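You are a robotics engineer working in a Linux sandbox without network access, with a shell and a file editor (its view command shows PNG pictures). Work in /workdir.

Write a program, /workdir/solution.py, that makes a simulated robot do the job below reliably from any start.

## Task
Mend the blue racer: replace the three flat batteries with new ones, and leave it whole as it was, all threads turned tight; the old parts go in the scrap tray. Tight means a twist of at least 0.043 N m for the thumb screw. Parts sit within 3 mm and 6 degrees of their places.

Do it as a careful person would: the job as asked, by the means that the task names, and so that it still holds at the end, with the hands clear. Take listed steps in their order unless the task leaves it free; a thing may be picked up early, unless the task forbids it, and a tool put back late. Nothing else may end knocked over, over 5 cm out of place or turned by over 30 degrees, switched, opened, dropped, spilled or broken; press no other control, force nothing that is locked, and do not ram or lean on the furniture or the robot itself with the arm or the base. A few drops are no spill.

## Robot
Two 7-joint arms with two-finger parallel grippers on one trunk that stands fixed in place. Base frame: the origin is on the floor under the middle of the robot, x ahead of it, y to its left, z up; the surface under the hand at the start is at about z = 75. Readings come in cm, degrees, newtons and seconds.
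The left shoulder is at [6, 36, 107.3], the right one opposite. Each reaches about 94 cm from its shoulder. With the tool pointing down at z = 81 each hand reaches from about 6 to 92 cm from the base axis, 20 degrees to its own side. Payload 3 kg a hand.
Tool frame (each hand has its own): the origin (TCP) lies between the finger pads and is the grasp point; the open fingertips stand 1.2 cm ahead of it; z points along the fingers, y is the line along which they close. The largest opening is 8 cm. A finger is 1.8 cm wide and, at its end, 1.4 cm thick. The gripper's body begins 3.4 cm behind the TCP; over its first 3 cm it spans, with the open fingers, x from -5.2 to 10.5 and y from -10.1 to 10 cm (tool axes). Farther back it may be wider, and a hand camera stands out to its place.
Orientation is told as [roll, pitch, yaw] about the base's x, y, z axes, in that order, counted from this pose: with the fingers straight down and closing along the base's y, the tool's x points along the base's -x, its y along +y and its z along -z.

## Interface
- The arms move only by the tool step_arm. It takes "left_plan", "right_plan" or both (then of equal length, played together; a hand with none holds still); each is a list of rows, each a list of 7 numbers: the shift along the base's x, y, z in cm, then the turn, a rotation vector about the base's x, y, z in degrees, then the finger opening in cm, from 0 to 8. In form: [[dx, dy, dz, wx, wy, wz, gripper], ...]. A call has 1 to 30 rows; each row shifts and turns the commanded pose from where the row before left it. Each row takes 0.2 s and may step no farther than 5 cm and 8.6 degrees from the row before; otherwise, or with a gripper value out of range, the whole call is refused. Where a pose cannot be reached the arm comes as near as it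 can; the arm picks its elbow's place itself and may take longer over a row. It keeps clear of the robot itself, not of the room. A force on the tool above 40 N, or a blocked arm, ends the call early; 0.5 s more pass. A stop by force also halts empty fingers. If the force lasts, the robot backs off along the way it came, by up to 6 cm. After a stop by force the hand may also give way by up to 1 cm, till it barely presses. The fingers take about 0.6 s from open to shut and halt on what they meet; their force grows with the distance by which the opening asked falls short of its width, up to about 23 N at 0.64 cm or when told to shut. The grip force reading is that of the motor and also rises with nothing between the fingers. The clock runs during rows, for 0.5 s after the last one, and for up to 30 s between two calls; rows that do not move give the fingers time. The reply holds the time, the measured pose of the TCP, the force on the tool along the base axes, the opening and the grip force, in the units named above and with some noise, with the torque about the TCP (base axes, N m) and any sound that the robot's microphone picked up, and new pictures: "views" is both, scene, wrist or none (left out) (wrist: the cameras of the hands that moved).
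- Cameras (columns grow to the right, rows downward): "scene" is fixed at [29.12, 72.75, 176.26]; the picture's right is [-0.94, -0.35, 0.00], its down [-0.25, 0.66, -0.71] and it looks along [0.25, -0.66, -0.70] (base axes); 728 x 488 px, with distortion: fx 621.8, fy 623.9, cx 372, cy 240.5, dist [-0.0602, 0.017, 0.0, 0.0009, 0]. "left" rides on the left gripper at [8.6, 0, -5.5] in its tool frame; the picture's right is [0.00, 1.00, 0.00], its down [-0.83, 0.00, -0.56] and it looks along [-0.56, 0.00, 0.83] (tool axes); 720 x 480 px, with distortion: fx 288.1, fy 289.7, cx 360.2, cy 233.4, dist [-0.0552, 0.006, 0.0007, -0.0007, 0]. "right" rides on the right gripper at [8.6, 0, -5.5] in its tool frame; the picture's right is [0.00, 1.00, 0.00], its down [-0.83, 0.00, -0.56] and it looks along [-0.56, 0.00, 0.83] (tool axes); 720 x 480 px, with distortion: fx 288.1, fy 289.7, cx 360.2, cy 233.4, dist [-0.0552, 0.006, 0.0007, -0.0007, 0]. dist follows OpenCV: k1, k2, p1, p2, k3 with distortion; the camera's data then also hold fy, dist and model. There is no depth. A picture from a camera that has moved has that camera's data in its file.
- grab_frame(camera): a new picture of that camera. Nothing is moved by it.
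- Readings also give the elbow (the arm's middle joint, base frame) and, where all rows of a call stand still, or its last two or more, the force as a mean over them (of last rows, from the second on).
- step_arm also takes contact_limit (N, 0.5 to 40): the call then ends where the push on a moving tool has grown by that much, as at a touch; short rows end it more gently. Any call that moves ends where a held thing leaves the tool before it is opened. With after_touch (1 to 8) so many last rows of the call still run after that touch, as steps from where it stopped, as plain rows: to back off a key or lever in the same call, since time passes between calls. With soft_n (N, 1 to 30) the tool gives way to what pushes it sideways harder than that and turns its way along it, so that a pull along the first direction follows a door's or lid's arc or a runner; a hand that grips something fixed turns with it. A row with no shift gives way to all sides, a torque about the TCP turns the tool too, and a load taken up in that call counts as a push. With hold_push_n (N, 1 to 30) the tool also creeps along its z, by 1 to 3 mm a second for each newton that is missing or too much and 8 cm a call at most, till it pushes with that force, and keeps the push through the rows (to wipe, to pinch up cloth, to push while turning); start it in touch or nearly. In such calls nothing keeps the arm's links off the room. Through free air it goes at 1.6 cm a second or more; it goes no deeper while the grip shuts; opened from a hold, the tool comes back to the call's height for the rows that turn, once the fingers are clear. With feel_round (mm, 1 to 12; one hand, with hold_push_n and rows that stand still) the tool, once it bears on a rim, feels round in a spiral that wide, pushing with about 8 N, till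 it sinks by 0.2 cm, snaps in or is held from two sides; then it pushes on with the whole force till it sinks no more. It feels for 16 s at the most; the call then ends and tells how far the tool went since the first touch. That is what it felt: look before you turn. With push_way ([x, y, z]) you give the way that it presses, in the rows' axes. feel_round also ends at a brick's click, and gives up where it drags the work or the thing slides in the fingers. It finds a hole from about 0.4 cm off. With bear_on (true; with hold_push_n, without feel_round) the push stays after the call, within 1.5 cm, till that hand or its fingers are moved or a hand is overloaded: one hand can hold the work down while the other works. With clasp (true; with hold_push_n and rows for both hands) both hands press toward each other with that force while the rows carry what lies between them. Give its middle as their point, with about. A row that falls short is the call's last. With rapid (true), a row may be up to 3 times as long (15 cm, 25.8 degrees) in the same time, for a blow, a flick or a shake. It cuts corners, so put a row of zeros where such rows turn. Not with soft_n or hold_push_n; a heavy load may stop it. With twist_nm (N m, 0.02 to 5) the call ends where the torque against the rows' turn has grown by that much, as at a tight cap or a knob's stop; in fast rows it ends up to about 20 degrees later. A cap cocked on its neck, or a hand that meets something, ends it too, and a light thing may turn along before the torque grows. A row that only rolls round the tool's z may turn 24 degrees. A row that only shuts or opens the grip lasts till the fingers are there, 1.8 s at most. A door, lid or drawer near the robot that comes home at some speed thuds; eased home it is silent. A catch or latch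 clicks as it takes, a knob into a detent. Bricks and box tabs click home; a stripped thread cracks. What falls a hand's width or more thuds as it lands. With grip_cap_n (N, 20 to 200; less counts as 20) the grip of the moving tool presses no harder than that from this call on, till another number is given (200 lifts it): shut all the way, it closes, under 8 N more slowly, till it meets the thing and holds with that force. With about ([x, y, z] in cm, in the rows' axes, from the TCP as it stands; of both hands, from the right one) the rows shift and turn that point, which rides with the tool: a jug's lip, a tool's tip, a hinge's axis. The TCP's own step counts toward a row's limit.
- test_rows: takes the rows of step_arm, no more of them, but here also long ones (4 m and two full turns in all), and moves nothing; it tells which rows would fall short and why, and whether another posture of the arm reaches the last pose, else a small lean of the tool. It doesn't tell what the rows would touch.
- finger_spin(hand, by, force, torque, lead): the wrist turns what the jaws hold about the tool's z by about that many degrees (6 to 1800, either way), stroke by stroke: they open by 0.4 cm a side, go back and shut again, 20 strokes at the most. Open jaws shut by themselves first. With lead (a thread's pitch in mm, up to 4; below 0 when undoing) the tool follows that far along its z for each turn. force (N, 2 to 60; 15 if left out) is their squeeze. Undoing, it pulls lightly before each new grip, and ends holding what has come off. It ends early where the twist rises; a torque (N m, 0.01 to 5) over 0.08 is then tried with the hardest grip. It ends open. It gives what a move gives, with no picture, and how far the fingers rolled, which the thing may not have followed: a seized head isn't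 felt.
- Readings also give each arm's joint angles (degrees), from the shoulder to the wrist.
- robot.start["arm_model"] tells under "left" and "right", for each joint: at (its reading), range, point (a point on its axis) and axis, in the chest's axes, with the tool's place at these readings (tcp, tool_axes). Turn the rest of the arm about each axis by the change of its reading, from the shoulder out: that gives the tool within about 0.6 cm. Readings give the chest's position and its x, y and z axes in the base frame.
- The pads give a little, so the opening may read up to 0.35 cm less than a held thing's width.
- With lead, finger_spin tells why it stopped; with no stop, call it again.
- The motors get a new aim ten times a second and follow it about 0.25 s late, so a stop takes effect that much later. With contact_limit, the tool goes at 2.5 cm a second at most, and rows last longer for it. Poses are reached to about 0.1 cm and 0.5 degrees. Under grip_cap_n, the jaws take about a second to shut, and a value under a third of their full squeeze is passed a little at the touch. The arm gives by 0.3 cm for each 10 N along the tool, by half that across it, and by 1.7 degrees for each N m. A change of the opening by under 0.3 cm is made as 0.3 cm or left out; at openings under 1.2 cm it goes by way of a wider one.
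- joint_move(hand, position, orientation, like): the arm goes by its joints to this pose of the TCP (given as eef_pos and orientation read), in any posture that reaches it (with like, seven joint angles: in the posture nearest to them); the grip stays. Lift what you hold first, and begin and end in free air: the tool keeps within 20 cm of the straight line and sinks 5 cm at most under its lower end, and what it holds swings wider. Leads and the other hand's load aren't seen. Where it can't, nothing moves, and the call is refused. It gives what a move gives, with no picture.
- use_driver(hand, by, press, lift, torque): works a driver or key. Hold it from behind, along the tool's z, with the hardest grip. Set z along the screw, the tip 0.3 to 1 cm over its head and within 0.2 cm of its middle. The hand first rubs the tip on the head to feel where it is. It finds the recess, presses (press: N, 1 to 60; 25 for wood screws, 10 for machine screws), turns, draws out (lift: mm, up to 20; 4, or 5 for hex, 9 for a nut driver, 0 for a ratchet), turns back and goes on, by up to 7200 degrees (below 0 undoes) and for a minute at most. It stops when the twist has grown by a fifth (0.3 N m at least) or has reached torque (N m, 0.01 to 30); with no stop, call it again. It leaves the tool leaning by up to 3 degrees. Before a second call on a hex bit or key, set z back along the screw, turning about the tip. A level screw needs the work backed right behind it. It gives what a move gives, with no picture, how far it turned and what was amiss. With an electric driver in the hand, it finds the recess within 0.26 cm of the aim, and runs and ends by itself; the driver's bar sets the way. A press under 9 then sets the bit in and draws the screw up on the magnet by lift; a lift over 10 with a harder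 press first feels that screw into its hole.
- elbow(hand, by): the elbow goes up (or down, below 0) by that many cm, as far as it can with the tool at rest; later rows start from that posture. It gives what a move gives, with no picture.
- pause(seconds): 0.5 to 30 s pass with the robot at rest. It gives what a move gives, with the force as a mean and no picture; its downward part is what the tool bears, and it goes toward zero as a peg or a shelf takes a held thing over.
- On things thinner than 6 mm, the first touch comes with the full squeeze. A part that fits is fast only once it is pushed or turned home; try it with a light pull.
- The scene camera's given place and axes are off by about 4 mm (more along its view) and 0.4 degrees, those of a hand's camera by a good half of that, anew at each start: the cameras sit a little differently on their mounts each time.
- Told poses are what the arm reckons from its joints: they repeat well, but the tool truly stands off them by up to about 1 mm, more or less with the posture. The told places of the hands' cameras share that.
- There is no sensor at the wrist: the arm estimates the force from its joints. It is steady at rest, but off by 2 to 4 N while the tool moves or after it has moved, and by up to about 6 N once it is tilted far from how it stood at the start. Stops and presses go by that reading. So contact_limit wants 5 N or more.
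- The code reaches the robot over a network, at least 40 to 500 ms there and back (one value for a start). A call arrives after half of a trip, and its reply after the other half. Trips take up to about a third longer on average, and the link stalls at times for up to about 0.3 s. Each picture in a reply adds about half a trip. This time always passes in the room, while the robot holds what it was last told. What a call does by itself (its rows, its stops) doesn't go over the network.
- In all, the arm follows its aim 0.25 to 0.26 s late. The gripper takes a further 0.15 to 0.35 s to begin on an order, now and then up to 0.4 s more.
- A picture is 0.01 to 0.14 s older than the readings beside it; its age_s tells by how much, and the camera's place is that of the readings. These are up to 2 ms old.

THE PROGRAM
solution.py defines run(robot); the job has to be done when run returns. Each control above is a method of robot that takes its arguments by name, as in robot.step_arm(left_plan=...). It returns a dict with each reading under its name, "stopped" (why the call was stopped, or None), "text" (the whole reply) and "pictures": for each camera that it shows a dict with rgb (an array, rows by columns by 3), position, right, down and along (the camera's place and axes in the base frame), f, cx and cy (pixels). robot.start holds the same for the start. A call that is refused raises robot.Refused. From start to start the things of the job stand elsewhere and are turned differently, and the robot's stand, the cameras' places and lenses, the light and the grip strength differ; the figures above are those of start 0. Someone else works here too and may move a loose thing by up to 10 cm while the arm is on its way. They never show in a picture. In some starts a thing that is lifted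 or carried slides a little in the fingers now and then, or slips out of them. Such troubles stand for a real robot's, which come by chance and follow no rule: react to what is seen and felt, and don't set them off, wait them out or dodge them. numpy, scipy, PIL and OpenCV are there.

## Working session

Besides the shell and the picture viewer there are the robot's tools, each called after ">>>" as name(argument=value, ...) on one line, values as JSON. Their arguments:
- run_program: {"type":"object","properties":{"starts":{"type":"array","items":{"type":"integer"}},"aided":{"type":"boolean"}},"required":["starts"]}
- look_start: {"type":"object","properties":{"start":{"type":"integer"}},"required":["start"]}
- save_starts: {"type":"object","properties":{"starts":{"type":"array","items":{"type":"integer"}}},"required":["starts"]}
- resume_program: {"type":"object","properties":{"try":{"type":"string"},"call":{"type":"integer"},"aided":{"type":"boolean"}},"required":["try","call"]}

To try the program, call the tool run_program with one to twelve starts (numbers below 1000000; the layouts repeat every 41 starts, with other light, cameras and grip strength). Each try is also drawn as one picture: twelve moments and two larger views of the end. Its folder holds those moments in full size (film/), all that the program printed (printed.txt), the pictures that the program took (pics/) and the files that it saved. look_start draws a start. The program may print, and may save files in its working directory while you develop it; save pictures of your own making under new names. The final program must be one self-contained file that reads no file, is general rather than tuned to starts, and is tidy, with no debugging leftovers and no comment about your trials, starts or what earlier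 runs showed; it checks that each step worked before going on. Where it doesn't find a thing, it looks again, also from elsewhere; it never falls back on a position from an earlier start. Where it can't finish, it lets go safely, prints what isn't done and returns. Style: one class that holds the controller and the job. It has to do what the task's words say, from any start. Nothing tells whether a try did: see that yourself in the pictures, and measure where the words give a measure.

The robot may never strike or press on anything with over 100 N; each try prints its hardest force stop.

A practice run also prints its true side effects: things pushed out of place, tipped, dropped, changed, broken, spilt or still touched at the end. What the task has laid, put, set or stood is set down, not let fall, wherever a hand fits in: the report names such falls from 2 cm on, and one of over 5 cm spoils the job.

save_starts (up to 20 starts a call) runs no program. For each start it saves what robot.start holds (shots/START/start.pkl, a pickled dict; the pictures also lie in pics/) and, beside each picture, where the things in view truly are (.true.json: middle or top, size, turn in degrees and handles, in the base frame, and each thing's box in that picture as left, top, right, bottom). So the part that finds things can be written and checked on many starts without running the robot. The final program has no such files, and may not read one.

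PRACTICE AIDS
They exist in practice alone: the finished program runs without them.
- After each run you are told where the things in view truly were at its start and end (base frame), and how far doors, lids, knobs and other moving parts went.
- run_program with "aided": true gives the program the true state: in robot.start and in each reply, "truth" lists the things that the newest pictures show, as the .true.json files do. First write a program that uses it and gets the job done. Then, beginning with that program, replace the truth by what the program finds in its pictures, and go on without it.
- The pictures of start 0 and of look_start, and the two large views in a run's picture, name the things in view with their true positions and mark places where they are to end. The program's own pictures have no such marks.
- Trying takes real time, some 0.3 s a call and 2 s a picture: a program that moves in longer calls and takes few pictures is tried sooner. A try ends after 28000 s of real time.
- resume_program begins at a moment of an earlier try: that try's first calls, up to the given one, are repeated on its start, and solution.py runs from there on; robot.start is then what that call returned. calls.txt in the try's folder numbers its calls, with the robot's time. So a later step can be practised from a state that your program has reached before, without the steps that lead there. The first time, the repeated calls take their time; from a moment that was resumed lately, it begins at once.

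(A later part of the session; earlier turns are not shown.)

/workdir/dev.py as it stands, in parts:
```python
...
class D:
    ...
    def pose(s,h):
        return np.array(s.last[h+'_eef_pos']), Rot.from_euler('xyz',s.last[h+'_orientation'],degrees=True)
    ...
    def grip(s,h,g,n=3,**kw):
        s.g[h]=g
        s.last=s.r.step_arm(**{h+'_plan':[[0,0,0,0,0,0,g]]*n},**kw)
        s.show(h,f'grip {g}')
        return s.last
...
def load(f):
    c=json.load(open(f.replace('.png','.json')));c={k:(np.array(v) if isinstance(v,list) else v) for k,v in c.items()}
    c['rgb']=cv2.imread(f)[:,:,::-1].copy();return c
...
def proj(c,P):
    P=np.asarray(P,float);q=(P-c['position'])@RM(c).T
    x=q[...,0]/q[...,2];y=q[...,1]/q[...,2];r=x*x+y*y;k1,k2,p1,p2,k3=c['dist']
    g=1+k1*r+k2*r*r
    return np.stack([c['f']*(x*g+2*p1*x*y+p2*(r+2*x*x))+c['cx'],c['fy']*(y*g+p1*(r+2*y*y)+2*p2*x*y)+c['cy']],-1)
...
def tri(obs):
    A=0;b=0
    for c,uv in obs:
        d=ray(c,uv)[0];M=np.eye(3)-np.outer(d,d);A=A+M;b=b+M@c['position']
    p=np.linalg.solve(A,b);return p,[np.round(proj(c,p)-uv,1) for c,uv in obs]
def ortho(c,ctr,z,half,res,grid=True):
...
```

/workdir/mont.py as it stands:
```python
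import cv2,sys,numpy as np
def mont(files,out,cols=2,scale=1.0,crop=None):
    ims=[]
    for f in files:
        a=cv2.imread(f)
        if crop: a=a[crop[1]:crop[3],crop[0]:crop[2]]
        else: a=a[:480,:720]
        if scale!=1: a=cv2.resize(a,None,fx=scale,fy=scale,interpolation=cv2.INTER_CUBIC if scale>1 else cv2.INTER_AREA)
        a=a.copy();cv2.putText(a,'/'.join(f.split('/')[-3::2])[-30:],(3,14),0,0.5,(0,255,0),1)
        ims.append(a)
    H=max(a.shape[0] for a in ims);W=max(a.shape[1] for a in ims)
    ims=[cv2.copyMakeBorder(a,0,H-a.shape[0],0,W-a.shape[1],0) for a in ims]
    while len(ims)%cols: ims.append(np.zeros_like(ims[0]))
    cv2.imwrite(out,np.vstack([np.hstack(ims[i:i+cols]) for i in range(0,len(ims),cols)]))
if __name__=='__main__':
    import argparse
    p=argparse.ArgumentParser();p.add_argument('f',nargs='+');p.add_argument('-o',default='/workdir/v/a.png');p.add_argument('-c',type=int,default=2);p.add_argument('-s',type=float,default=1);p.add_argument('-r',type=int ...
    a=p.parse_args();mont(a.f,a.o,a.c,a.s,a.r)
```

```bash
cd /workdir; cat $(ls -d runs/* | tail -1)/printed.txt | cut -c1-220
```

```text
   2.1 #2 go [ 45  30 112] None g8 -> [44.93, 30.03, 111.98] [-0.1, 0.0, 0.0] F [1.5, -0.2, -2.1] M [0.13, 0.07, -0.13] w 8.01 0.1 None
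   5.0 #3 go [ 73.3 -13.9  88. ] (0, 0, 0) g2.8 -> [73.33, -13.87, 87.93] [0.0, 0.0, -0.1] F [0.2, 3.0, 0.4] M [-0.46, 0.01, -0.03] w 2.75 0.1 None
   6.9 #4 roll -90 -> [73.32, -13.88, 87.95] [-0.1, 0.2, -90.1] F [2.2, 1.4, 0.1] M [-0.16, 0.11, -0.03] w 2.75 0.0 None
   8.4 #5 go [ 73.3 -13.9  86. ] None g2.8 -> [73.32, -13.95, 85.99] [0.0, 0.2, -89.9] F [-0.9, 1.7, 1.1] M [-0.21, -0.11, -0.08] w 2.75 0.0 None
  10.1 #6 go [ 73.3  -13.9   85.48] None g2.8 -> [73.26, -13.85, 85.49] [-0.1, 0.2, -89.9] F [-1.3, 1.1, 1.0] M [-0.18, -0.21, 0.01] w 2.75 0.0 None
  12.0 #7 grip 0 -> [73.27, -13.85, 85.49] [0.0, 0.2, -89.9] F [-1.5, 1.3, 1.0] M [-0.21, -0.2, 0.01] w 1.5 19.2 None
  15.6 #8 roll 300 -> [73.25, -13.87, 85.51] [0.0, 0.2, -149.8] F [-0.3, 1.8, 0.6] M [-0.27, -0.05, -0.05] w 1.48 18.2 None
       [('cell cover', [73.2, -8.9, 83.6], -90.0, 0, [83.1, 84.2]), ('thumb screw', [73.2, -13.9, 83.5], 164.0, 0, [82.6, 84.5]), ('blue racer', [73.2, -8.1, 80.5], -90.0, 0, [76.7, 84.3])]
  17.4 #9 go [ 73.25 -13.87  85.51] None g2.6 -> [73.25, -13.88, 85.51] [0.0, 0.2, -149.9] F [-0.2, 2.1, 0.8] M [-0.28, -0.04, -0.06] w 2.58 0.0 None
  21.1 #10 roll -300 -> [73.27, -13.87, 85.49] [0.0, -0.2, -90.2] F [-0.7, 0.8, -0.8] M [-0.06, -0.15, -0.06] w 2.58 0.0 None
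  22.8 #11 grip 0 -> [73.27, -13.87, 85.48] [0.0, -0.2, -90.0] F [-0.7, 0.9, -0.4] M [-0.07, -0.14, -0.07] w 1.48 20.2 None
  26.4 #12 roll 300 -> [73.27, -13.88, 85.54] [0.1, 0.2, -149.9] F [-1.2, 1.1, -0.2] M [-0.16, -0.22, -0.1] w 1.46 20.1 None
       [('cell cover', [73.3, -8.9, 83.6], -90.0, 0, [83.1, 84.2]), ('thumb screw', [73.3, -13.9, 83.6], 104.0, 0, [82.6, 84.6]), ('blue racer', [73.3, -8.1, 80.5], -90.0, 0, [76.7, 84.3])]
  28.2 #13 go [ 73.27 -13.88  85.54] None g2.6 -> [73.27, -13.87, 85.53] [0.1, 0.2, -150.0] F [-1.3, 0.9, -0.4] M [-0.15, -0.19, -0.1] w 2.57 0.0 None
  31.9 #14 roll -300 -> [73.27, -13.88, 85.46] [0.1, 0.2, -90.4] F [-0.3, 1.5, 0.0] M [-0.13, 0.02, -0.09] w 2.57 0.0 None
  33.5 #15 grip 0 -> [73.28, -13.87, 85.49] [0.2, 0.3, -90.2] F [-0.1, 1.6, 0.3] M [-0.14, 0.04, -0.12] w 1.48 20.1 None
  37.2 #16 roll 300 -> [73.25, -13.86, 85.54] [0.1, 0.1, -150.0] F [-0.1, 1.6, 3.0] M [-0.16, 0.0, -0.11] w 1.46 20.6 None
       [('cell cover', [73.2, -8.9, 83.6], -90.0, 0, [83.1, 84.2]), ('thumb screw', [73.2, -13.9, 83.7], 44.0, 0, [82.7, 84.6]), ('blue racer', [73.2, -8.1, 80.5], -90.0, 0, [76.7, 84.3])]
  39.1 #17 go [ 73.25 -13.86  85.54] None g2.6 -> [73.25, -13.86, 85.54] [0.1, 0.1, -150.1] F [0.2, 1.6, 2.8] M [-0.16, -0.01, -0.12] w 2.57 0.1 None
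  42.7 #18 roll -300 -> [73.25, -13.84, 85.51] [0.2, 0.2, -90.3] F [-0.1, 0.3, -1.2] M [-0.08, -0.06, -0.05] w 2.57 0.1 None
  44.4 #19 grip 0 -> [73.29, -13.9, 85.51] [-0.1, 0.1, -90.1] F [0.0, 0.3, -0.9] M [-0.1, -0.03, -0.01] w 1.46 20.6 None
  48.2 #20 roll 300 -> [73.3, -13.87, 85.56] [0.1, 0.0, -149.9] F [-1.9, 1.4, 2.8] M [-0.27, -0.15, -0.03] w 1.46 20.4 None
       [('cell cover', [73.3, -8.9, 83.6], -90.0, 0, [83.1, 84.2]), ('thumb screw', [73.3, -13.9, 83.7], -15.0, 0, [82.7, 84.7]), ('blue racer', [73.3, -8.1, 80.5], -90.0, 0, [76.7, 84.3])]
  49.9 #21 go [ 73.3  -13.87  85.56] None g2.6 -> [73.25, -13.89, 85.51] [0.1, 0.0, -149.9] F [-0.3, 3.3, 0.2] M [-0.44, -0.07, -0.01] w 2.57 0.0 None
  53.5 #22 roll -300 -> [73.26, -13.92, 85.5] [0.1, 0.3, -90.1] F [-0.7, 0.4, -0.1] M [-0.04, -0.01, 0.02] w 2.57 0.1 None
  55.2 #23 grip 0 -> [73.24, -13.93, 85.5] [0.1, 0.3, -89.9] F [-1.6, -0.1, -0.7] M [-0.02, -0.17, 0.06] w 1.48 20.4 None
  58.9 #24 roll 300 -> [73.28, -13.89, 85.55] [0.3, 0.0, -149.7] F [-2.0, -0.2, -1.0] M [-0.1, -0.18, 0.05] w 1.48 19.9 None
       [('cell cover', [73.3, -8.9, 83.6], -90.0, 0, [83.1, 84.2]), ('thumb screw', [73.3, -13.9, 83.8], -75.0, 0, [82.8, 84.7]), ('blue racer', [73.3, -8.1, 80.5], -90.0, 0, [76.7, 84.3])]
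  60.5 #25 go [ 73.28 -13.89  85.55] None g2.6 -> [73.28, -13.89, 85.55] [0.2, 0.0, -149.8] F [-2.2, 0.5, -1.0] M [-0.11, -0.21, 0.05] w 2.58 0.0 None
  64.2 #26 roll -300 -> [73.28, -13.91, 85.53] [0.0, 0.0, -90.2] F [-0.7, 1.3, 0.2] M [-0.18, -0.12, -0.04] w 2.58 0.0 None
  65.9 #27 grip 0 -> [73.28, -13.92, 85.52] [-0.1, 0.0, -90.0] F [-1.0, 1.1, 0.3] M [-0.11, -0.1, -0.03] w 1.48 20.3 None
  69.5 #28 roll 300 -> [73.22, -13.87, 85.58] [0.2, 0.1, -149.8] F [-1.8, -0.1, 1.7] M [-0.11, -0.09, -0.04] w 1.48 19.9 None
       [('cell cover', [73.3, -8.9, 83.6], -90.0, 0, [83.1, 84.2]), ('thumb screw', [73.3, -13.9, 83.8], -135.0, 0, [82.8, 84.8]), ('blue racer', [73.3, -8.1, 80.5], -90.0, 0, [76.7, 84.3])]
  71.3 #29 go [ 73.22 -13.87  85.58] None g2.6 -> [73.3, -13.83, 85.5] [0.1, 0.1, -149.9] F [-0.7, 1.8, 0.9] M [-0.15, -0.08, 0.0] w 2.58 0.2 None
  75.0 #30 roll -300 -> [73.29, -13.85, 85.47] [0.1, 0.2, -90.2] F [-1.4, -0.2, -0.2] M [-0.02, -0.1, -0.04] w 2.58 0.0 None
  76.7 #31 grip 0 -> [73.3, -13.88, 85.48] [0.1, 0.2, -90.1] F [-1.3, -0.3, 0.0] M [-0.01, -0.1, -0.08] w 1.48 19.7 None
  80.3 #32 roll 300 -> [73.24, -13.85, 85.54] [0.1, 0.2, -150.0] F [-1.1, 1.1, 0.6] M [-0.12, -0.1, -0.09] w 1.48 20.4 None
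       [('cell cover', [73.2, -8.9, 83.6], -90.0, 0, [83.1, 84.2]), ('thumb screw', [73.2, -13.9, 83.9], 165.0, 0, [82.9, 84.9]), ('blue racer', [73.2, -8.1, 80.5], -90.0, 0, [76.7, 84.3])]
  82.0 #33 go [ 73.24 -13.85  85.54] None g2.6 -> [73.24, -13.85, 85.54] [0.1, 0.2, -150.1] F [-1.0, 1.5, 0.5] M [-0.13, -0.11, -0.11] w 2.58 0.0 None
  85.6 #34 roll -300 -> [73.3, -13.84, 85.55] [0.1, 0.2, -90.1] F [-0.7, 1.7, -0.4] M [-0.06, -0.1, 0.01] w 2.58 0.1 None
  87.3 #35 grip 0 -> [73.31, -13.87, 85.55] [0.1, 0.1, -89.9] F [-0.3, 1.1, -0.8] M [-0.03, -0.07, 0.04] w 1.48 20.1 None
  91.0 #36 roll 300 -> [73.29, -13.81, 85.56] [0.2, 0.2, -149.8] F [0.3, 0.7, 2.7] M [-0.19, 0.06, -0.05] w 1.48 19.8 None
       [('cell cover', [73.3, -8.9, 83.6], -90.0, 0, [83.1, 84.2]), ('thumb screw', [73.3, -13.8, 83.9], 105.0, 0, [82.9, 84.9]), ('blue racer', [73.3, -8.1, 80.5], -90.0, 0, [76.7, 84.3])]
  92.7 #37 go [ 73.29 -13.81  85.56] None g2.6 -> [73.27, -13.81, 85.5] [0.2, 0.2, -149.8] F [0.2, 0.6, 0.3] M [-0.11, -0.03, 0.03] w 2.58 0.1 None
  96.4 #38 roll -300 -> [73.3, -13.86, 85.5] [-0.1, 0.2, -90.0] F [-0.6, 2.5, 0.8] M [-0.32, -0.13, 0.04] w 2.58 0.0 None
  98.1 #39 grip 0 -> [73.32, -13.89, 85.51] [-0.1, 0.2, -89.8] F [-0.5, 2.1, 0.5] M [-0.28, -0.08, -0.02] w 1.48 20.1 None
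 101.7 #40 roll 300 -> [73.25, -13.84, 85.51] [0.1, 0.2, -149.9] F [-0.4, -0.1, -0.3] M [-0.13, -0.06, 0.0] w 1.48 19.5 None
       [('cell cover', [73.3, -8.9, 83.6], -90.0, 0, [83.1, 84.2]), ('thumb screw', [73.3, -13.8, 83.9], 45.0, 0, [82.9, 84.9]), ('blue racer', [73.3, -8.1, 80.5], -90.0, 0, [76.7, 84.3])]
 103.4 #41 go [ 73.25 -13.84  85.51] None g2.6 -> [73.25, -13.85, 85.5] [0.1, 0.2, -150.0] F [-0.4, 0.0, -0.3] M [-0.13, -0.05, 0.0] w 2.58 0.1 None
 107.0 #42 roll -300 -> [73.29, -13.82, 85.55] [0.1, 0.0, -90.1] F [-0.6, 0.3, 0.0] M [-0.04, -0.17, -0.04] w 2.58 0.0 None
 108.7 #43 grip 0 -> [73.3, -13.84, 85.54] [0.1, 0.0, -89.9] F [-0.4, 0.3, -0.3] M [-0.04, -0.15, -0.04] w 1.48 20.1 None
 112.4 #44 roll 300 -> [73.28, -13.85, 85.54] [-0.2, 0.1, -149.8] F [-0.2, 0.9, -0.4] M [-0.16, 0.02, -0.08] w 1.48 19.7 None
       [('cell cover', [73.3, -8.9, 83.6], -90.0, 0, [83.1, 84.2]), ('thumb screw', [73.3, -13.9, 83.9], -15.0, 0, [82.9, 84.9]), ('blue racer', [73.3, -8.1, 80.5], -90.0, 0, [76.7, 84.3])]
 114.2 #45 go [ 73.28 -13.85  85.54] None g2.6 -> [73.28, -13.86, 85.53] [-0.2, 0.1, -149.9] F [-0.3, 1.0, -0.4] M [-0.17, 0.02, -0.08] w 2.58 0.0 None
 117.9 #46 roll -300 -> [73.28, -13.88, 85.53] [0.0, 0.1, -90.2] F [0.0, 1.6, -0.5] M [-0.24, 0.01, 0.03] w 2.58 0.0 None
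 119.6 #47 grip 0 -> [73.28, -13.88, 85.52] [0.0, 0.1, -90.1] F [-0.1, 1.3, -0.7] M [-0.16, 0.02, -0.01] w 1.48 19.9 None
 123.2 #48 roll 300 -> [73.27, -13.86, 85.52] [0.0, 0.0, -149.9] F [-0.7, 2.7, -0.5] M [-0.37, -0.17, -0.05] w 1.48 20.5 None
       [('cell cover', [73.3, -8.9, 83.6], -90.0, 0, [83.1, 84.2]), ('thumb screw', [73.3, -13.9, 83.9], -75.0, 0, [82.9, 84.9]), ('blue racer', [73.3, -8.1, 80.5], -90.0, 0, [76.7, 84.3])]
 125.2 #49 go [ 73.27 -13.86  85.52] None g2.6 -> [73.27, -13.88, 85.52] [0.0, 0.0, -149.9] F [-0.8, 2.7, -0.7] M [-0.35, -0.18, -0.05] w 2.58 0.1 None
 128.9 #50 roll -300 -> [73.28, -13.82, 85.52] [0.0, 0.1, -90.1] F [-0.1, 1.2, -0.2] M [-0.26, -0.05, 0.0] w 2.58 0.1 None
 130.6 #51 grip 0 -> [73.29, -13.85, 85.52] [0.0, 0.1, -89.9] F [-0.1, 1.0, -0.2] M [-0.24, -0.05, -0.01] w 1.48 20.9 None
 134.3 #52 roll 300 -> [73.29, -13.88, 85.51] [-0.3, 0.0, -149.7] F [-0.7, 2.8, 2.1] M [-0.22, -0.11, -0.01] w 1.48 20.7 None
       [('cell cover', [73.2, -8.9, 83.6], -90.0, 0, [83.1, 84.2]), ('thumb screw', [73.3, -13.9, 83.9], -135.0, 0, [82.9, 84.9]), ('blue racer', [73.2, -8.1, 80.5], -90.0, 0, [76.7, 84.3])]
 135.9 #53 go [ 73.29 -13.88  85.51] None g2.6 -> [73.3, -13.88, 85.52] [-0.2, 0.0, -149.8] F [-0.4, 2.7, 1.7] M [-0.22, -0.11, -0.01] w 2.58 0.1 None
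 139.6 #54 roll -300 -> [73.29, -13.86, 85.52] [0.3, -0.1, -90.2] F [-2.7, 0.9, 1.0] M [-0.15, -0.26, 0.06] w 2.58 0.2 None
```

```bash
cd /workdir; python3 -c "
from dev import *
ims=[]
for f,z in (('009',78.45),('012',78.45),('009',76.6)):
    c=load(f'runs/004_start0/pics/{f}_right.png')
    ims.append(ortho(c,[64.3,-24],z,(5,13),0.025))
cv2.imwrite('v/a.png',np.vstack(ims))
"
```

```text
(no output)
```

View /workdir/v/a.png

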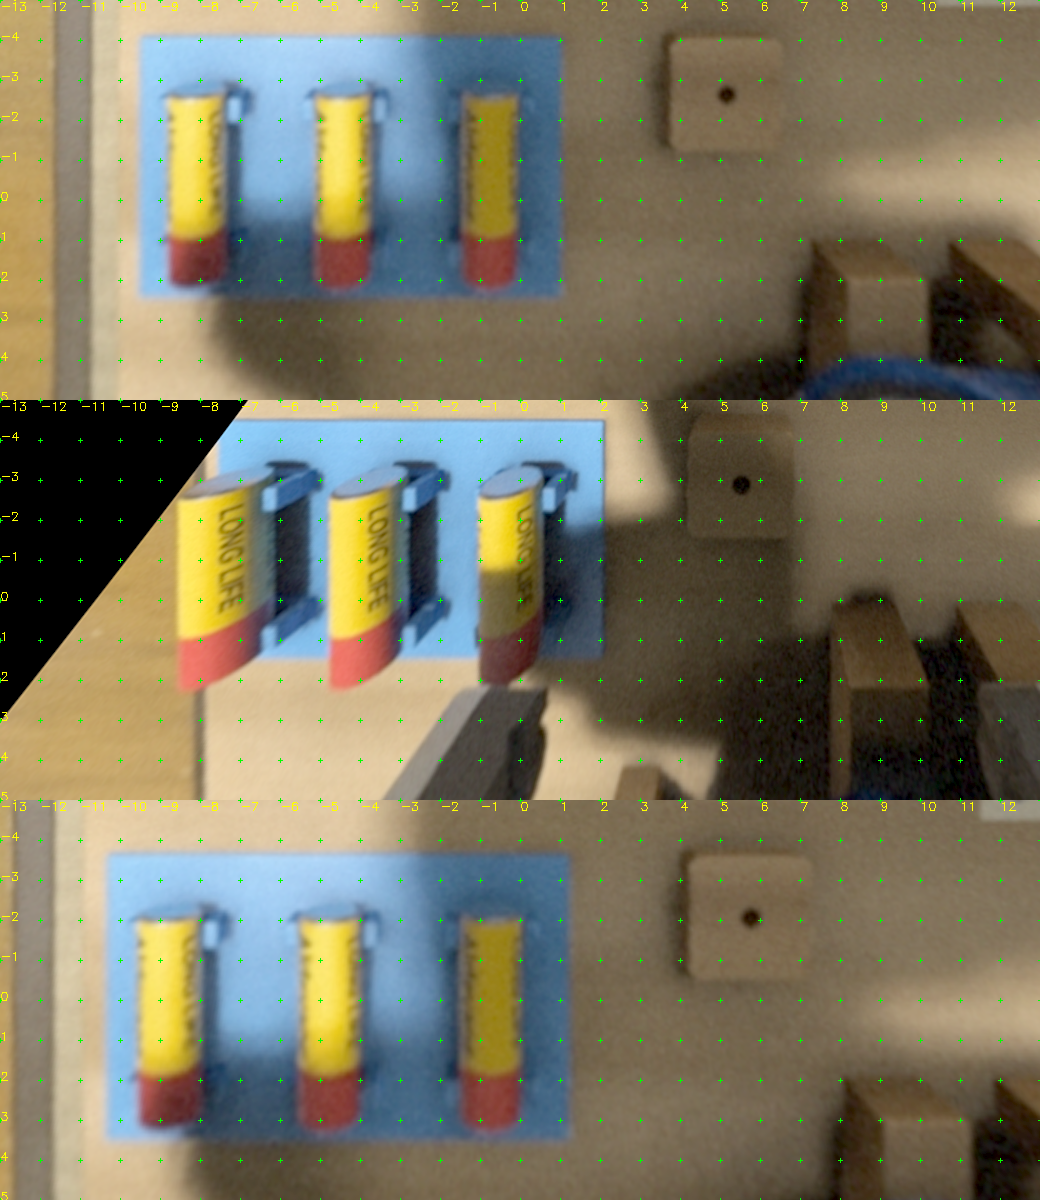

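```bash
cd /workdir; python3 - <<'E'
from dev import *
obs=[]
for f,g in (('009',[61.65,-18.85,78.45]),('012',[61.45,-18.5,78.45]),('010',None),('007',None)):
    c=load(f'runs/004_start0/pics/{f}_right.png')
    uv=proj(c,g) if g else {'010':np.array([617,237.]),'007':np.array([570,24.])}[f]
    x,y=np.round(uv).astype(int);P=c['rgb'][y-8:y+9,x-8:x+9].astype(float).sum(2)
    w=np.clip(np.median(P)*0.7-P,0,None);Y,X=np.mgrid[y-8:y+9,x-8:x+9]
    obs.append((c,np.array([(w*X).sum(),(w*Y).sum()])/w.sum()))
print(tri(obs))
E
cat >> dev.py <<'E'

class A(D):
    """tracks the commanded pose, logs to a file"""
    def __init__(s,robot):
        super().__init__(robot); s.c={h:s.pose(h) for h in('left','right')}; s.f=open('log.txt','w'); s.k=0
    def log(s,*a): print(*a,file=s.f,flush=True)
    def show(s,h,tag):
        l=s.last
        s.log(f"c{s.r._n-1}",tag,'->',l[h+'_eef_pos'],l[h+'_orientation'],'F',l[h+'_wrist_force'],'Mz',l[h+'_moment'][2],'w',l[h+'_width'],l[h+'_grip_force'],(l['stopped'] or '')[:60])
        ex=[t[:200] for t in l['text'].split('\n') if not t.startswith(('time','left_','right_','chest','left joints','right joints','stopped in'))]
        if ex: s.log('      ',ex)
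    def go(s,h,p=None,rpy=None,g=None,step=4,views=None,rel=None,wait=1,roll=0,rstep=24,pre=0,**kw):
        p0,r0=s.c[h]
        if rel is not None: p=p0+rel
        if p is None: p=p0
        p=np.array(p,float);d=p-p0
        w=(Rot.from_euler('xyz',rpy,degrees=True)*r0.inv()).as_rotvec(degrees=True) if rpy is not None else r0.apply([0,0,roll])
        n=int(max(1,np.ceil(np.linalg.norm(d)/step),np.ceil(np.linalg.norm(w)/(rstep if roll and np.linalg.norm(d)<1e-6 else 8.4))))
        if g is not None: s.g[h]=g
        path=np.round(np.outer(np.arange(n+1)/n,np.r_[d,w]),2)
        rows=[[0]*6+[s.g[h]]]*pre+[[*r,s.g[h]] for r in np.diff(path,axis=0)]+[[0]*6+[s.g[h]]]*wait
        if views: kw['views']=views
        s.last=s.r.step_arm(**{h+'_plan':[[float(x) for x in r] for r in rows]},**kw)
        s.c[h]=(p,Rot.from_rotvec(w,degrees=True)*r0)
        if s.last['stopped'] or 'hold_push_n' in kw or 'soft_n' in kw: s.c[h]=s.pose(h)
        s.show(h,f'go {np.round(p,2)} {rpy or roll or ""} g{s.g[h]}')
        return s.last
    def T(s,*names):
        s.log('      ',[(t['name'],t['centre'],t['yaw'],t['tilt']) for t in s.last.get('truth',[]) if any(t['name'].startswith(n) for n in names)])
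E
cat > solution.py <<'E'
import sys; sys.path.insert(0,'/workdir')
from dev import *
def run(robot):
    d=A(robot);h='right'
    d.go(h,[73.3,-13.9,85.48])
    d.grip(h,0,n=1,grip_cap_n=20)
    d.go(h,rel=[0,0,1.5],step=0.2,views='wrist');d.T('thumb','cell')
    d.go(h,[73.3,-13.9,88],(0,0,0),views='wrist');d.T('thumb','cell')
    d.go(h,[61.8,-18.5,88])
    d.go(h,[61.8,-18.5,81.5],views='wrist');d.T('thumb')
    d.go(h,[61.8,-18.5,79],step=0.1,contact_limit=5,views='wrist');d.T('thumb')
E
```

```text
(array([ 61.93161231, -18.55864665,  77.59159202]), [array([-0. ,  0.1]), array([-1. , -0.3]), array([-1.1,  0.3]), array([0.3, 1.6])])
```

>>> resume_program(try="007_start0", call=53, aided=true)

```text
start 0: the program ran to its end; ended at 157 s after 7 calls; force stops 0; side effects: rally screw is still touched; picture: runs/008_start0/film.png
truly, at the start (base frame, cm): fresh battery middle [64.3, -24.7, 77.7], turned -90.0 degrees; fresh battery middle [64.3, -28.5, 77.7], turned -90.0 degrees; fresh battery middle [64.3, -32.3, 77.7], turned -90.0 degrees; cell cover middle [73.3, -8.9, 83.6], turned -90.0 degrees; thumb screw middle [73.3, -13.9, 83.5], turned -90.0 degrees; rally scrap top [65.5, 12.7, 76.8], turned -90.0 degrees; scrap tray middle [65.5, 12.7, 77.9], turned -90.0 degrees; blue racer middle [73.3, -8.2, 80.5], turned -90.0 degrees; battery job board middle [70.5, -8.0, 78.6], turned -90.0 degrees
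truly, at the end (base frame, cm): fresh battery middle [64.3, -24.7, 77.7], turned -90.0 degrees; fresh battery middle [64.3, -28.5, 77.7], turned -90.0 degrees; fresh battery middle [64.3, -32.3, 77.7], turned -90.0 degrees; cell cover middle [73.3, -8.9, 83.6], turned -90.0 degrees; thumb screw middle [61.9, -18.5, 78.5], turned -43.0 degrees; rally scrap top [65.5, 12.7, 76.8], turned -90.0 degrees; battery job board middle [70.5, -8.0, 78.6], turned -90.0 degrees; blue racer middle [73.3, -8.1, 80.5], turned -90.0 degrees; scrap tray middle [65.5, 12.7, 77.9], turned -90.0 degrees; blue racer leaflet middle [100.4, -25.3, 88.3], turned -90.0 degrees; test button middle [95.0, 2.0, 77.0], slid to -0.0 (shut 0.0, open 0.3); battery tester middle [99.0, 2.0, 76.5], turned -90.0 degrees
truly, parts that move: test button slides from 0 (shut) to 3 (open) mm: -0 at the start, -0 to -0 on the way, -0 at the end; tester spring slides from 0 (shut) to 3 (open) mm: -0 at the start, -0 to -0 on the way, -0 at the end
```

```bash
cd /workdir; R=$(ls -d runs/* | tail -1); cat $R/log.txt; ls $R/pics; python3 mont.py $(ls $R/pics/*right.png | tail -4) -c 2 -r 180 180 540 420 -s 2
```

```text
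c1 go [ 73.3  -13.9   85.48]  g2.58 -> [73.29, -13.89, 85.51] [0.3, -0.1, -90.0] F [-2.8, 1.1, 1.0] Mz 0.06 w 2.58 0.1 
c2 grip 0 -> [73.29, -13.89, 85.51] [0.3, -0.1, -90.0] F [-2.8, 1.0, 1.1] Mz 0.06 w 1.48 20.2 
c3 go [ 73.3  -13.9   86.98]  g0 -> [73.29, -13.9, 87.0] [0.3, -0.2, -90.0] F [-3.2, -0.9, -1.0] Mz -0.03 w 1.48 20.1 
       [('cell cover', [73.3, -8.9, 83.6], -90.0, 0), ('thumb screw', [73.3, -13.9, 85.4], -134.0, 0)]
c4 go [ 73.3 -13.9  88. ] (0, 0, 0) g0 -> [73.31, -13.89, 87.99] [-0.3, 0.0, -0.2] F [-1.9, 0.9, -0.6] Mz 0.07 w 1.48 20.3 
       [('cell cover', [73.3, -8.9, 83.6], -90.0, 0), ('thumb screw', [73.3, -13.9, 86.4], -44.0, 0)]
c5 go [ 61.8 -18.5  88. ]  g0 -> [61.81, -18.49, 88.02] [-0.2, 0.0, 0.3] F [-0.3, 2.3, -0.9] Mz -0.03 w 1.48 19.9 
c6 go [ 61.8 -18.5  81.5]  g0 -> [61.75, -18.53, 81.53] [-0.3, -0.1, 0.3] F [-1.3, 2.1, 0.3] Mz -0.01 w 1.48 20.0 
       [('thumb screw', [61.8, -18.5, 79.9], -43.0, 0)]
c7 go [ 61.8 -18.5  79. ]  g0 -> [61.86, -18.45, 80.14] [-0.3, 0.0, 0.3] F [-0.7, 3.1, 0.5] Mz 0.01 w 1.48 20.0 stopped in row 17 (right hand): the force on the tool change
       [('thumb screw', [61.9, -18.5, 78.5], -43.0, 0)]
080_right.json
080_right.png
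082_right.json
082_right.png
084_right.json
084_right.png
085_right.json
085_right.png
```

View /workdir/v/a.png

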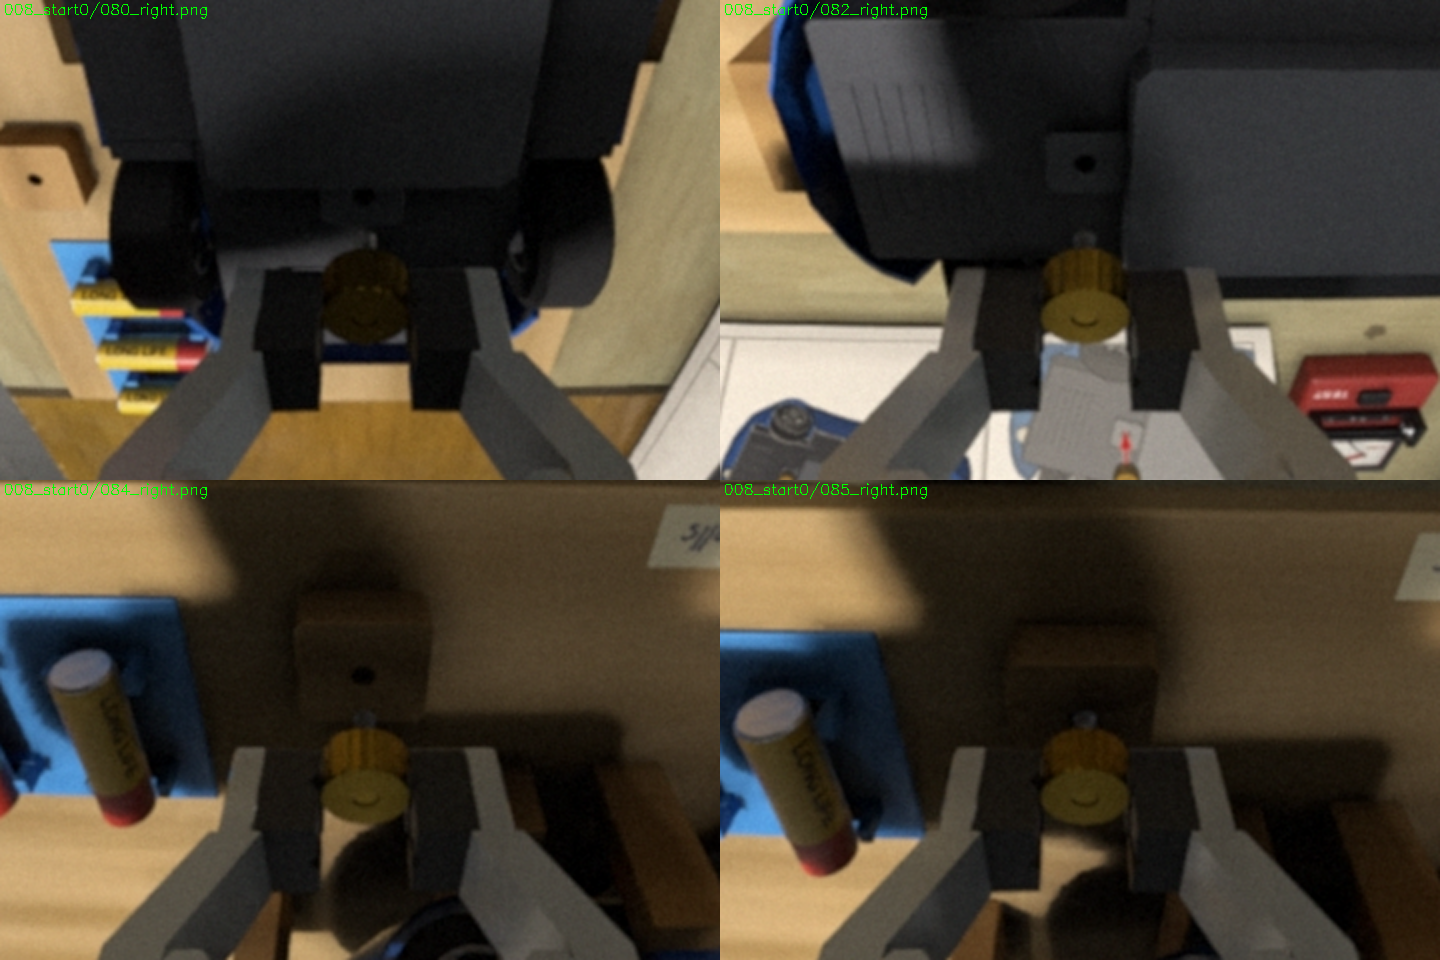

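```bash
cd /workdir; tail -3 runs/008_start0/calls.txt; cat > solution.py <<'E'
import sys; sys.path.insert(0,'/workdir')
from dev import *
def run(robot):
    d=A(robot);h='right';d.g[h]=0
    d.go(h,wait=3,hold_push_n=5,feel_round=3,views='wrist');d.T('thumb')
    d.go(h,rel=[0,0,-1],step=0.1,contact_limit=5,views='wrist');d.T('thumb')
    d.grip(h,3,n=1)
    d.go(h,rel=[0,0,2],views='wrist');d.T('thumb')
    d.go(h,[62,-18.5,90],g=8)
    d.go(h,[73.3,-8.0,88],(0,0,90),views='wrist')
    d.go(h,[73.3,-8.0,84.55],step=1,views='wrist')
    d.grip(h,0,n=1,views='wrist');d.T('cell','blue racer')
    d.go(h,rel=[0,0,1.5],step=0.15,views='wrist');d.T('cell','blue racer')
    d.go(h,rel=[0,0,5],views='wrist');d.T('cell','blue racer','flat')
    d.go(h,[74,-28.5,91])
    d.go(h,[75,-29,79.5],views='wrist');d.T('cell')
    d.go(h,rel=[0,0,-2.5],step=0.1,contact_limit=5,views='wrist');d.T('cell')
E
```

```text
58 150.8 s step_arm
59 152.3 s step_arm
60 156.7 s step_arm
```

>>> resume_program(try="008_start0", call=60, aided=true)

```text
start 0: the program ran to its end; ended at 194 s after 13 calls; force stops 0; side effects: rally cover is still touched; picture: runs/009_start0/film.png
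truly, at the start (base frame, cm): fresh battery middle [64.3, -24.7, 77.7], turned -90.0 degrees; fresh battery middle [64.3, -28.5, 77.7], turned -90.0 degrees; fresh battery middle [64.3, -32.3, 77.7], turned -90.0 degrees; cell cover middle [73.3, -8.9, 83.6], turned -90.0 degrees; thumb screw middle [73.3, -13.9, 83.5], turned -90.0 degrees; rally scrap top [65.5, 12.7, 76.8], turned -90.0 degrees; scrap tray middle [65.5, 12.7, 77.9], turned -90.0 degrees; blue racer middle [73.3, -8.2, 80.5], turned -90.0 degrees; battery job board middle [70.5, -8.0, 78.6], turned -90.0 degrees
truly, at the end (base frame, cm): fresh battery middle [64.3, -24.7, 77.7], turned -90.0 degrees; fresh battery middle [64.3, -28.5, 77.7], turned -90.0 degrees; fresh battery middle [64.3, -32.3, 77.7], turned -90.0 degrees; cell cover middle [75.0, -29.9, 76.9], turned -90.0 degrees; flat battery middle [73.3, -5.5, 83.0], turned -90.0 degrees; flat battery middle [73.3, -8.0, 83.0], turned 90.0 degrees; flat battery middle [73.3, -10.5, 83.0], turned -90.0 degrees; rally scrap top [65.5, 12.7, 76.8], turned -90.0 degrees; battery job board middle [70.5, -8.0, 78.6], turned -90.0 degrees; blue racer middle [73.3, -8.1, 80.5], turned -90.0 degrees; blue racer leaflet middle [100.4, -25.3, 88.3], turned -90.0 degrees; test button middle [95.0, 2.0, 77.0], slid to -0.0 (shut 0.0, open 0.3); battery tester middle [99.0, 2.0, 76.5], turned -90.0 degrees; scrap tray middle [65.5, 12.7, 77.9], turned -90.0 degrees
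truly, parts that move: test button slides from 0 (shut) to 3 (open) mm: -0 at the start, -0 to -0 on the way, -0 at the end; tester spring slides from 0 (shut) to 3 (open) mm: -0 at the start, -0 to -0 on the way, -0 at the end; charger switch slides from 0 (shut) to 14 (open) mm: 0 at the start, 0 to 0 on the way, 0 at the end
```

```bash
cd /workdir; R=$(ls -d runs/* | tail -1); cat $R/log.txt; python3 mont.py $(ls $R/pics/*right.png | tail -9) -c 3 -s 0.8
```

```text
c1 go [ 61.87 -18.47  80.11]  g0 -> [61.85, -18.42, 79.33] [-0.5, -0.4, 0.1] F [1.5, -0.8, 0.8] Mz 0.02 w 1.48 19.6 stopped in row 4 (right hand): it sank and bears again, or i
       ['the right tool went since the first touch: [-0.02, 0.08, -0.01]']
       [('thumb screw', [61.9, -18.4, 77.7], -44.0, 2)]
c2 go [ 61.85 -18.42  78.33]  g0 -> [61.85, -18.43, 79.33] [-0.5, -0.4, 0.1] F [0.6, -0.6, 0.3] Mz 0.02 w 1.48 19.9 stopped in row 4 (right hand): the force on the tool changed
       [('thumb screw', [61.9, -18.4, 77.7], -44.0, 2)]
c3 grip 3 -> [61.85, -18.43, 79.33] [-0.5, -0.4, 0.1] F [0.3, -0.3, 0.2] Mz 0.01 w 2.98 0.0 
c4 go [ 61.85 -18.43  81.33]  g3 -> [61.83, -18.41, 81.33] [-0.5, -0.4, 0.1] F [-1.3, 0.6, -0.8] Mz 0.04 w 2.98 0.0 
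       [('thumb screw', [61.9, -18.4, 77.7], -44.0, 0)]
c5 go [ 62.  -18.5  90. ]  g8 -> [61.98, -18.45, 89.95] [-0.5, -0.5, 0.1] F [-0.5, 1.2, -0.9] Mz -0.03 w 8.01 0.1 
c6 go [73.3 -8.  88. ] (0, 0, 90) g8 -> [73.32, -8.03, 87.99] [0.1, 0.1, 90.0] F [0.2, 1.3, -0.4] Mz -0.11 w 8.01 0.0 
c7 go [73.3  -8.   84.55]  g8 -> [73.31, -7.98, 84.54] [0.1, 0.0, 89.9] F [-0.5, 1.8, 0.0] Mz 0.04 w 8.01 0.1 
c8 grip 0 -> [73.3, -7.98, 84.54] [0.1, 0.0, 90.0] F [-0.6, 1.6, 0.1] Mz 0.05 w 5.85 17.8 
       [('cell cover', [73.3, -8.9, 83.6], -90.0, 0), ('blue racer', [73.3, -8.1, 80.5], -90.0, 0), ('blue racer leaflet', [100.4, -25.3, 88.3], -90.0, 0)]
c9 go [73.3  -8.   86.05]  g0 -> [73.27, -8.01, 86.01] [0.1, 0.0, 90.0] F [-0.5, -0.4, -2.4] Mz -0.02 w 5.85 18.1 
       ['heard: pop']
       [('cell cover', [73.3, -8.9, 85.1], -90.0, 0), ('blue racer', [73.3, -8.1, 80.5], -90.0, 0), ('blue racer leaflet', [100.4, -25.3, 88.3], -90.0, 0)]
c10 go [73.3  -8.   91.05]  g0 -> [73.3, -8.0, 91.04] [0.1, 0.0, 89.9] F [-1.7, -0.2, -0.9] Mz 0.0 w 5.85 18.3 
       [('cell cover', [73.3, -8.9, 90.1], -90.0, 0), ('flat battery', [73.3, -10.5, 83.0], -90.0, 0), ('blue racer', [73.3, -8.1, 80.5], -90.0, 0), ('blue racer leaflet', [100.4, -25.3, 88.3], -90.0, 0)]
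c11 go [ 74.  -28.5  91. ]  g0 -> [74.0, -28.53, 90.99] [0.1, 0.0, 89.9] F [-1.7, 1.7, -0.2] Mz -0.01 w 5.85 17.7 
c12 go [ 75.  -29.   79.5]  g0 -> [74.97, -29.06, 79.46] [0.1, 0.0, 90.0] F [-0.3, 1.8, -0.6] Mz -0.01 w 5.85 17.7 
       [('cell cover', [75.0, -30.0, 78.6], -90.0, 0)]
c13 go [ 75. -29.  77.]  g0 -> [75.02, -29.0, 77.83] [0.1, 0.0, 90.0] F [0.9, 0.5, 0.6] Mz -0.02 w 5.85 17.5 stopped in row 20 (right hand): the force on the tool change
       [('cell cover', [75.0, -29.9, 76.9], -90.0, 0)]
```

View /workdir/v/a.png

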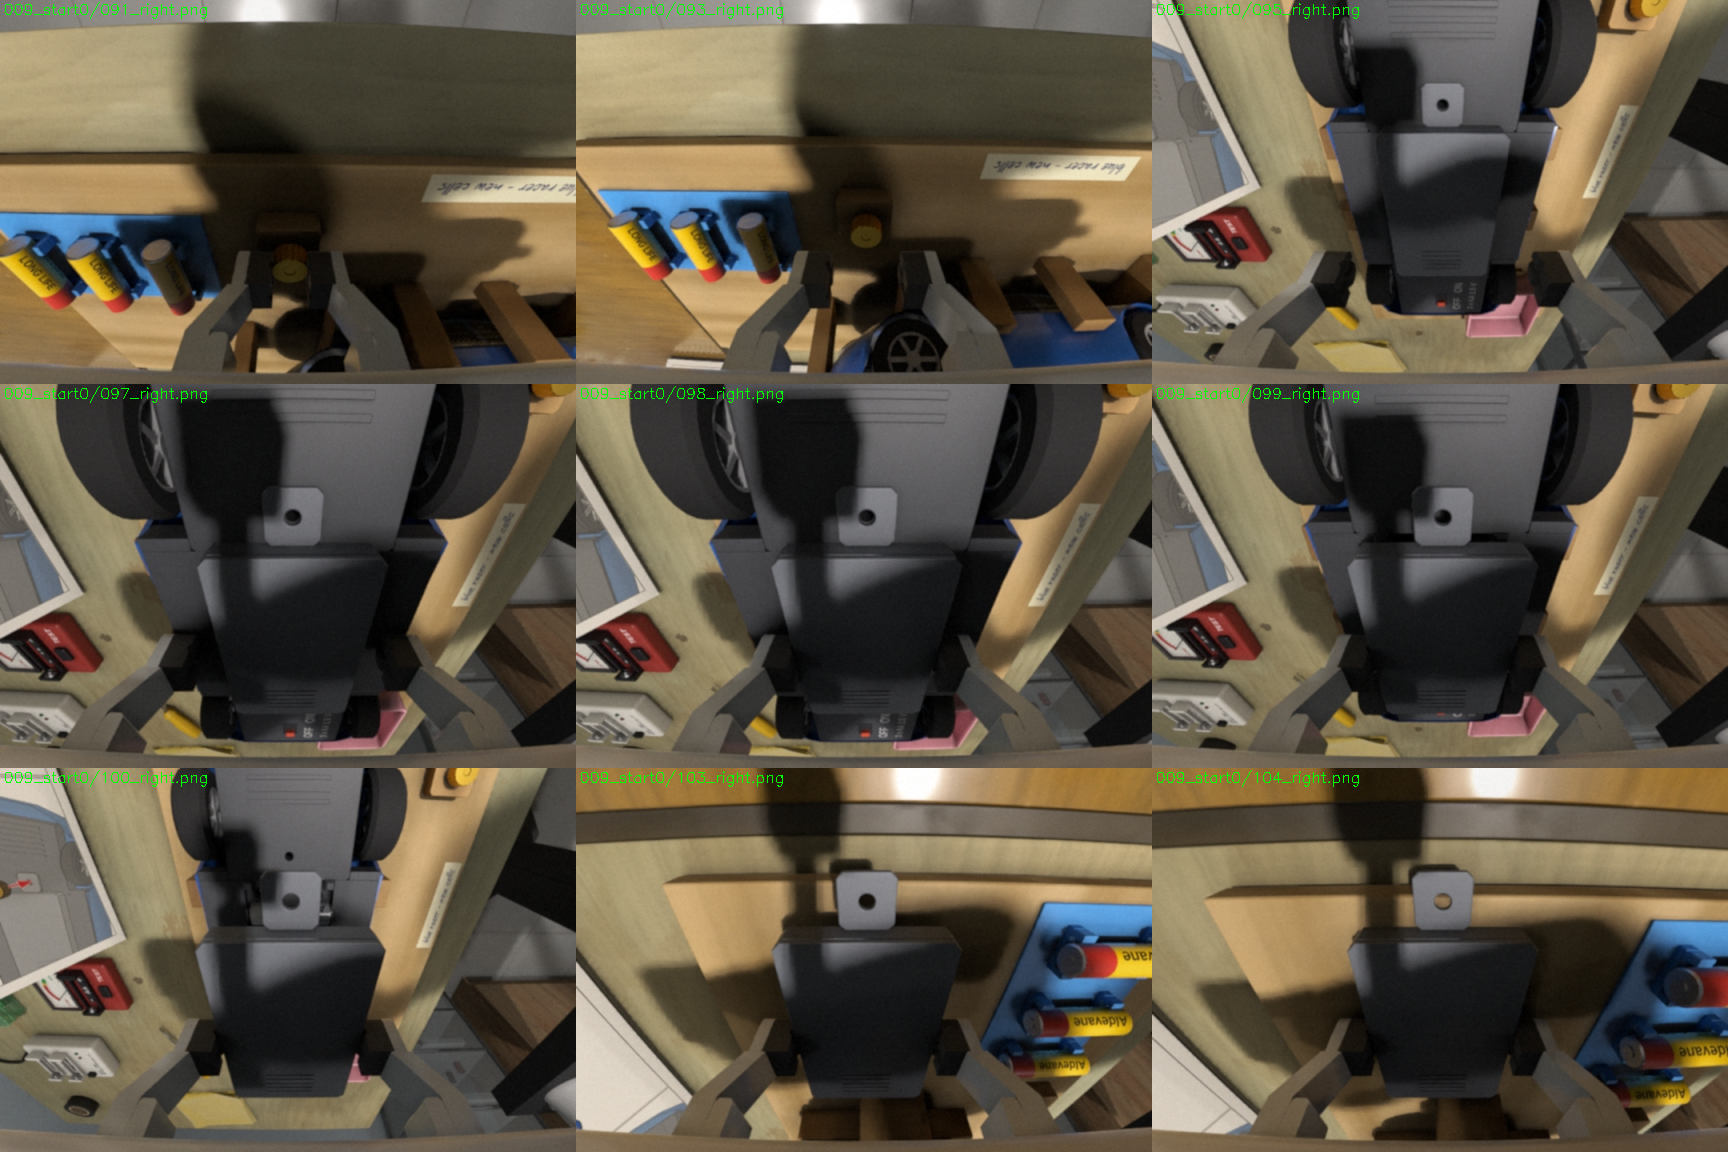

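```bash
cd /workdir; tail -1 runs/009_start0/calls.txt; cat > solution.py <<'E'
import sys; sys.path.insert(0,'/workdir')
from dev import *
def run(robot):
    d=A(robot);h='right';d.g[h]=0
    d.grip(h,8,n=1)
    d.go(h,[75,-29,91],views='wrist');d.T('cell')
    d.go(h,[73.3,-8.0,89],(0,0,90),views='wrist');d.T('flat')
    d.go(h,[73.3,-2.0,87],(0,0,90),views='wrist')
    d.go(h,[73.3,-8.0,87],(0,0,0),views='wrist')
    d.go(h,[78,-8.0,87],(0,0,0),views='wrist')
    d.go(h,[73.3,-8.0,87],(0,0,0))
    d.go(h,roll=-180,views='wrist')
    d.go(h,roll=180)
    d.go(h,[73.3,-8.0,86],(0,-25,0),views='wrist')
    d.go(h,[73.3,-8.0,88],(0,0,0))
E
```

```text
73 193.4 s step_arm
```

>>> resume_program(try="009_start0", call=73, aided=true)

```text
start 0: the program ran to its end; ended at 218 s after 11 calls; force stops 0; side effects: none; picture: runs/010_start0/film.png
truly, at the start (base frame, cm): fresh battery middle [64.3, -24.7, 77.7], turned -90.0 degrees; fresh battery middle [64.3, -28.5, 77.7], turned -90.0 degrees; fresh battery middle [64.3, -32.3, 77.7], turned -90.0 degrees; cell cover middle [73.3, -8.9, 83.6], turned -90.0 degrees; thumb screw middle [73.3, -13.9, 83.5], turned -90.0 degrees; rally scrap top [65.5, 12.7, 76.8], turned -90.0 degrees; scrap tray middle [65.5, 12.7, 77.9], turned -90.0 degrees; blue racer middle [73.3, -8.2, 80.5], turned -90.0 degrees; battery job board middle [70.5, -8.0, 78.6], turned -90.0 degrees
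truly, at the end (base frame, cm): fresh battery middle [64.3, -24.7, 77.7], turned -90.0 degrees; fresh battery middle [64.3, -28.5, 77.7], turned -90.0 degrees; fresh battery middle [64.3, -32.3, 77.7], turned -90.0 degrees; cell cover middle [75.0, -29.9, 76.9], turned -90.0 degrees; thumb screw middle [61.9, -18.4, 77.7], turned -44.0 degrees; flat battery middle [73.2, -5.5, 83.0], turned -90.0 degrees; flat battery middle [73.2, -8.0, 83.0], turned 90.0 degrees; flat battery middle [73.2, -10.5, 83.0], turned -90.0 degrees; rally scrap top [65.5, 12.7, 76.8], turned -90.0 degrees; blue racer middle [73.3, -8.1, 80.5], turned -90.0 degrees; battery job board middle [70.5, -8.0, 78.6], turned -90.0 degrees; scrap tray middle [65.5, 12.7, 77.9], turned -90.0 degrees; test button middle [95.0, 2.0, 77.0], slid to -0.0 (shut 0.0, open 0.3); tester spring middle [97.6, 4.5, 77.5], slid to -0.0 (shut 0.0, open 0.3); battery tester middle [99.0, 2.0, 76.5], turned -90.0 degrees; blue racer leaflet middle [100.4, -25.3, 88.3], turned -90.0 degrees
truly, parts that move: test button slides from 0 (shut) to 3 (open) mm: -0 at the start, -0 to -0 on the way, -0 at the end; charger switch slides from 0 (shut) to 14 (open) mm: 0 at the start, 0 to 0 on the way, 0 at the end; green box lid turns from 0 (shut) to 115 (open) degrees: -0 at the start, -0 to -0 on the way, -0 at the end; tester spring slides from 0 (shut) to 3 (open) mm: -0 at the start, -0 to -0 on the way, -0 at the end
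```

```bash
cd /workdir; R=$(ls -d runs/* | tail -1); cat $R/log.txt; python3 mont.py $(ls $R/pics/*right.png | tail -6) -c 2 -s 1.6 -r 140 40 600 380
```

```text
c1 grip 8 -> [75.04, -29.01, 77.8] [0.1, 0.0, 90.0] F [1.0, 0.5, 0.3] Mz -0.02 w 8.01 0.0 
c2 go [ 75. -29.  91.]  g8 -> [74.95, -28.98, 91.01] [0.1, 0.0, 90.0] F [-0.9, 0.3, -0.3] Mz -0.02 w 8.01 0.0 
       [('cell cover', [75.0, -29.9, 76.9], -90.0, 0)]
c3 go [73.3 -8.  89. ] (0, 0, 90) g8 -> [73.25, -7.96, 88.98] [0.1, 0.0, 90.0] F [-0.9, 2.3, 1.4] Mz 0.07 w 8.01 0.2 
       [('flat battery', [73.3, -5.5, 83.0], -90.0, 0), ('flat battery', [73.3, -8.0, 83.0], 90.0, 0), ('flat battery', [73.3, -10.5, 83.0], -90.0, 0)]
c4 go [73.3 -2.  87. ] (0, 0, 90) g8 -> [73.29, -1.95, 86.96] [0.1, 0.1, 90.0] F [1.0, 2.5, -2.1] Mz 0.06 w 8.01 0.0 
c5 go [73.3 -8.  87. ] (0, 0, 0) g8 -> [73.29, -7.97, 86.96] [0.2, 0.1, -0.2] F [-1.1, 1.8, -1.3] Mz -0.07 w 8.01 0.2 
c6 go [78. -8. 87.] (0, 0, 0) g8 -> [78.01, -7.98, 86.95] [0.1, 0.2, -0.1] F [-0.4, 1.4, 0.0] Mz -0.09 w 8.01 0.1 
c7 go [73.3 -8.  87. ] (0, 0, 0) g8 -> [73.23, -8.07, 87.05] [0.1, 0.0, -0.1] F [-1.4, 2.1, 1.0] Mz -0.03 w 8.01 0.0 
c8 go [73.3 -8.  87. ] -180 g8 -> [73.26, -7.9, 87.02] [0.1, 0.1, -126.0] F [0.4, 1.9, 0.4] Mz -0.03 w 8.01 0.2 
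       ['right hand out of reach, approached as far as the arm can: row 6 (row 6: joint 7 at its end (1 is at the shoulder); short by 0.0 cm and 9.0 degrees)']
c9 go [73.3 -8.  87. ] 180 g8 -> [73.25, -7.97, 87.01] [0.1, 0.1, 54.3] F [-0.2, 0.2, -0.6] Mz -0.07 w 8.01 0.0 
c10 go [73.3 -8.  86. ] (0, -25, 0) g8 -> [73.3, -7.94, 86.28] [-20.5, -14.6, 56.5] F [-0.2, 3.1, 3.0] Mz -0.15 w 7.99 0.1 
c11 go [73.3 -8.  88. ] (0, 0, 0) g8 -> [73.3, -8.09, 88.01] [0.0, 0.3, 53.8] F [-0.7, 1.9, 0.1] Mz -0.12 w 8.01 0.0 
```

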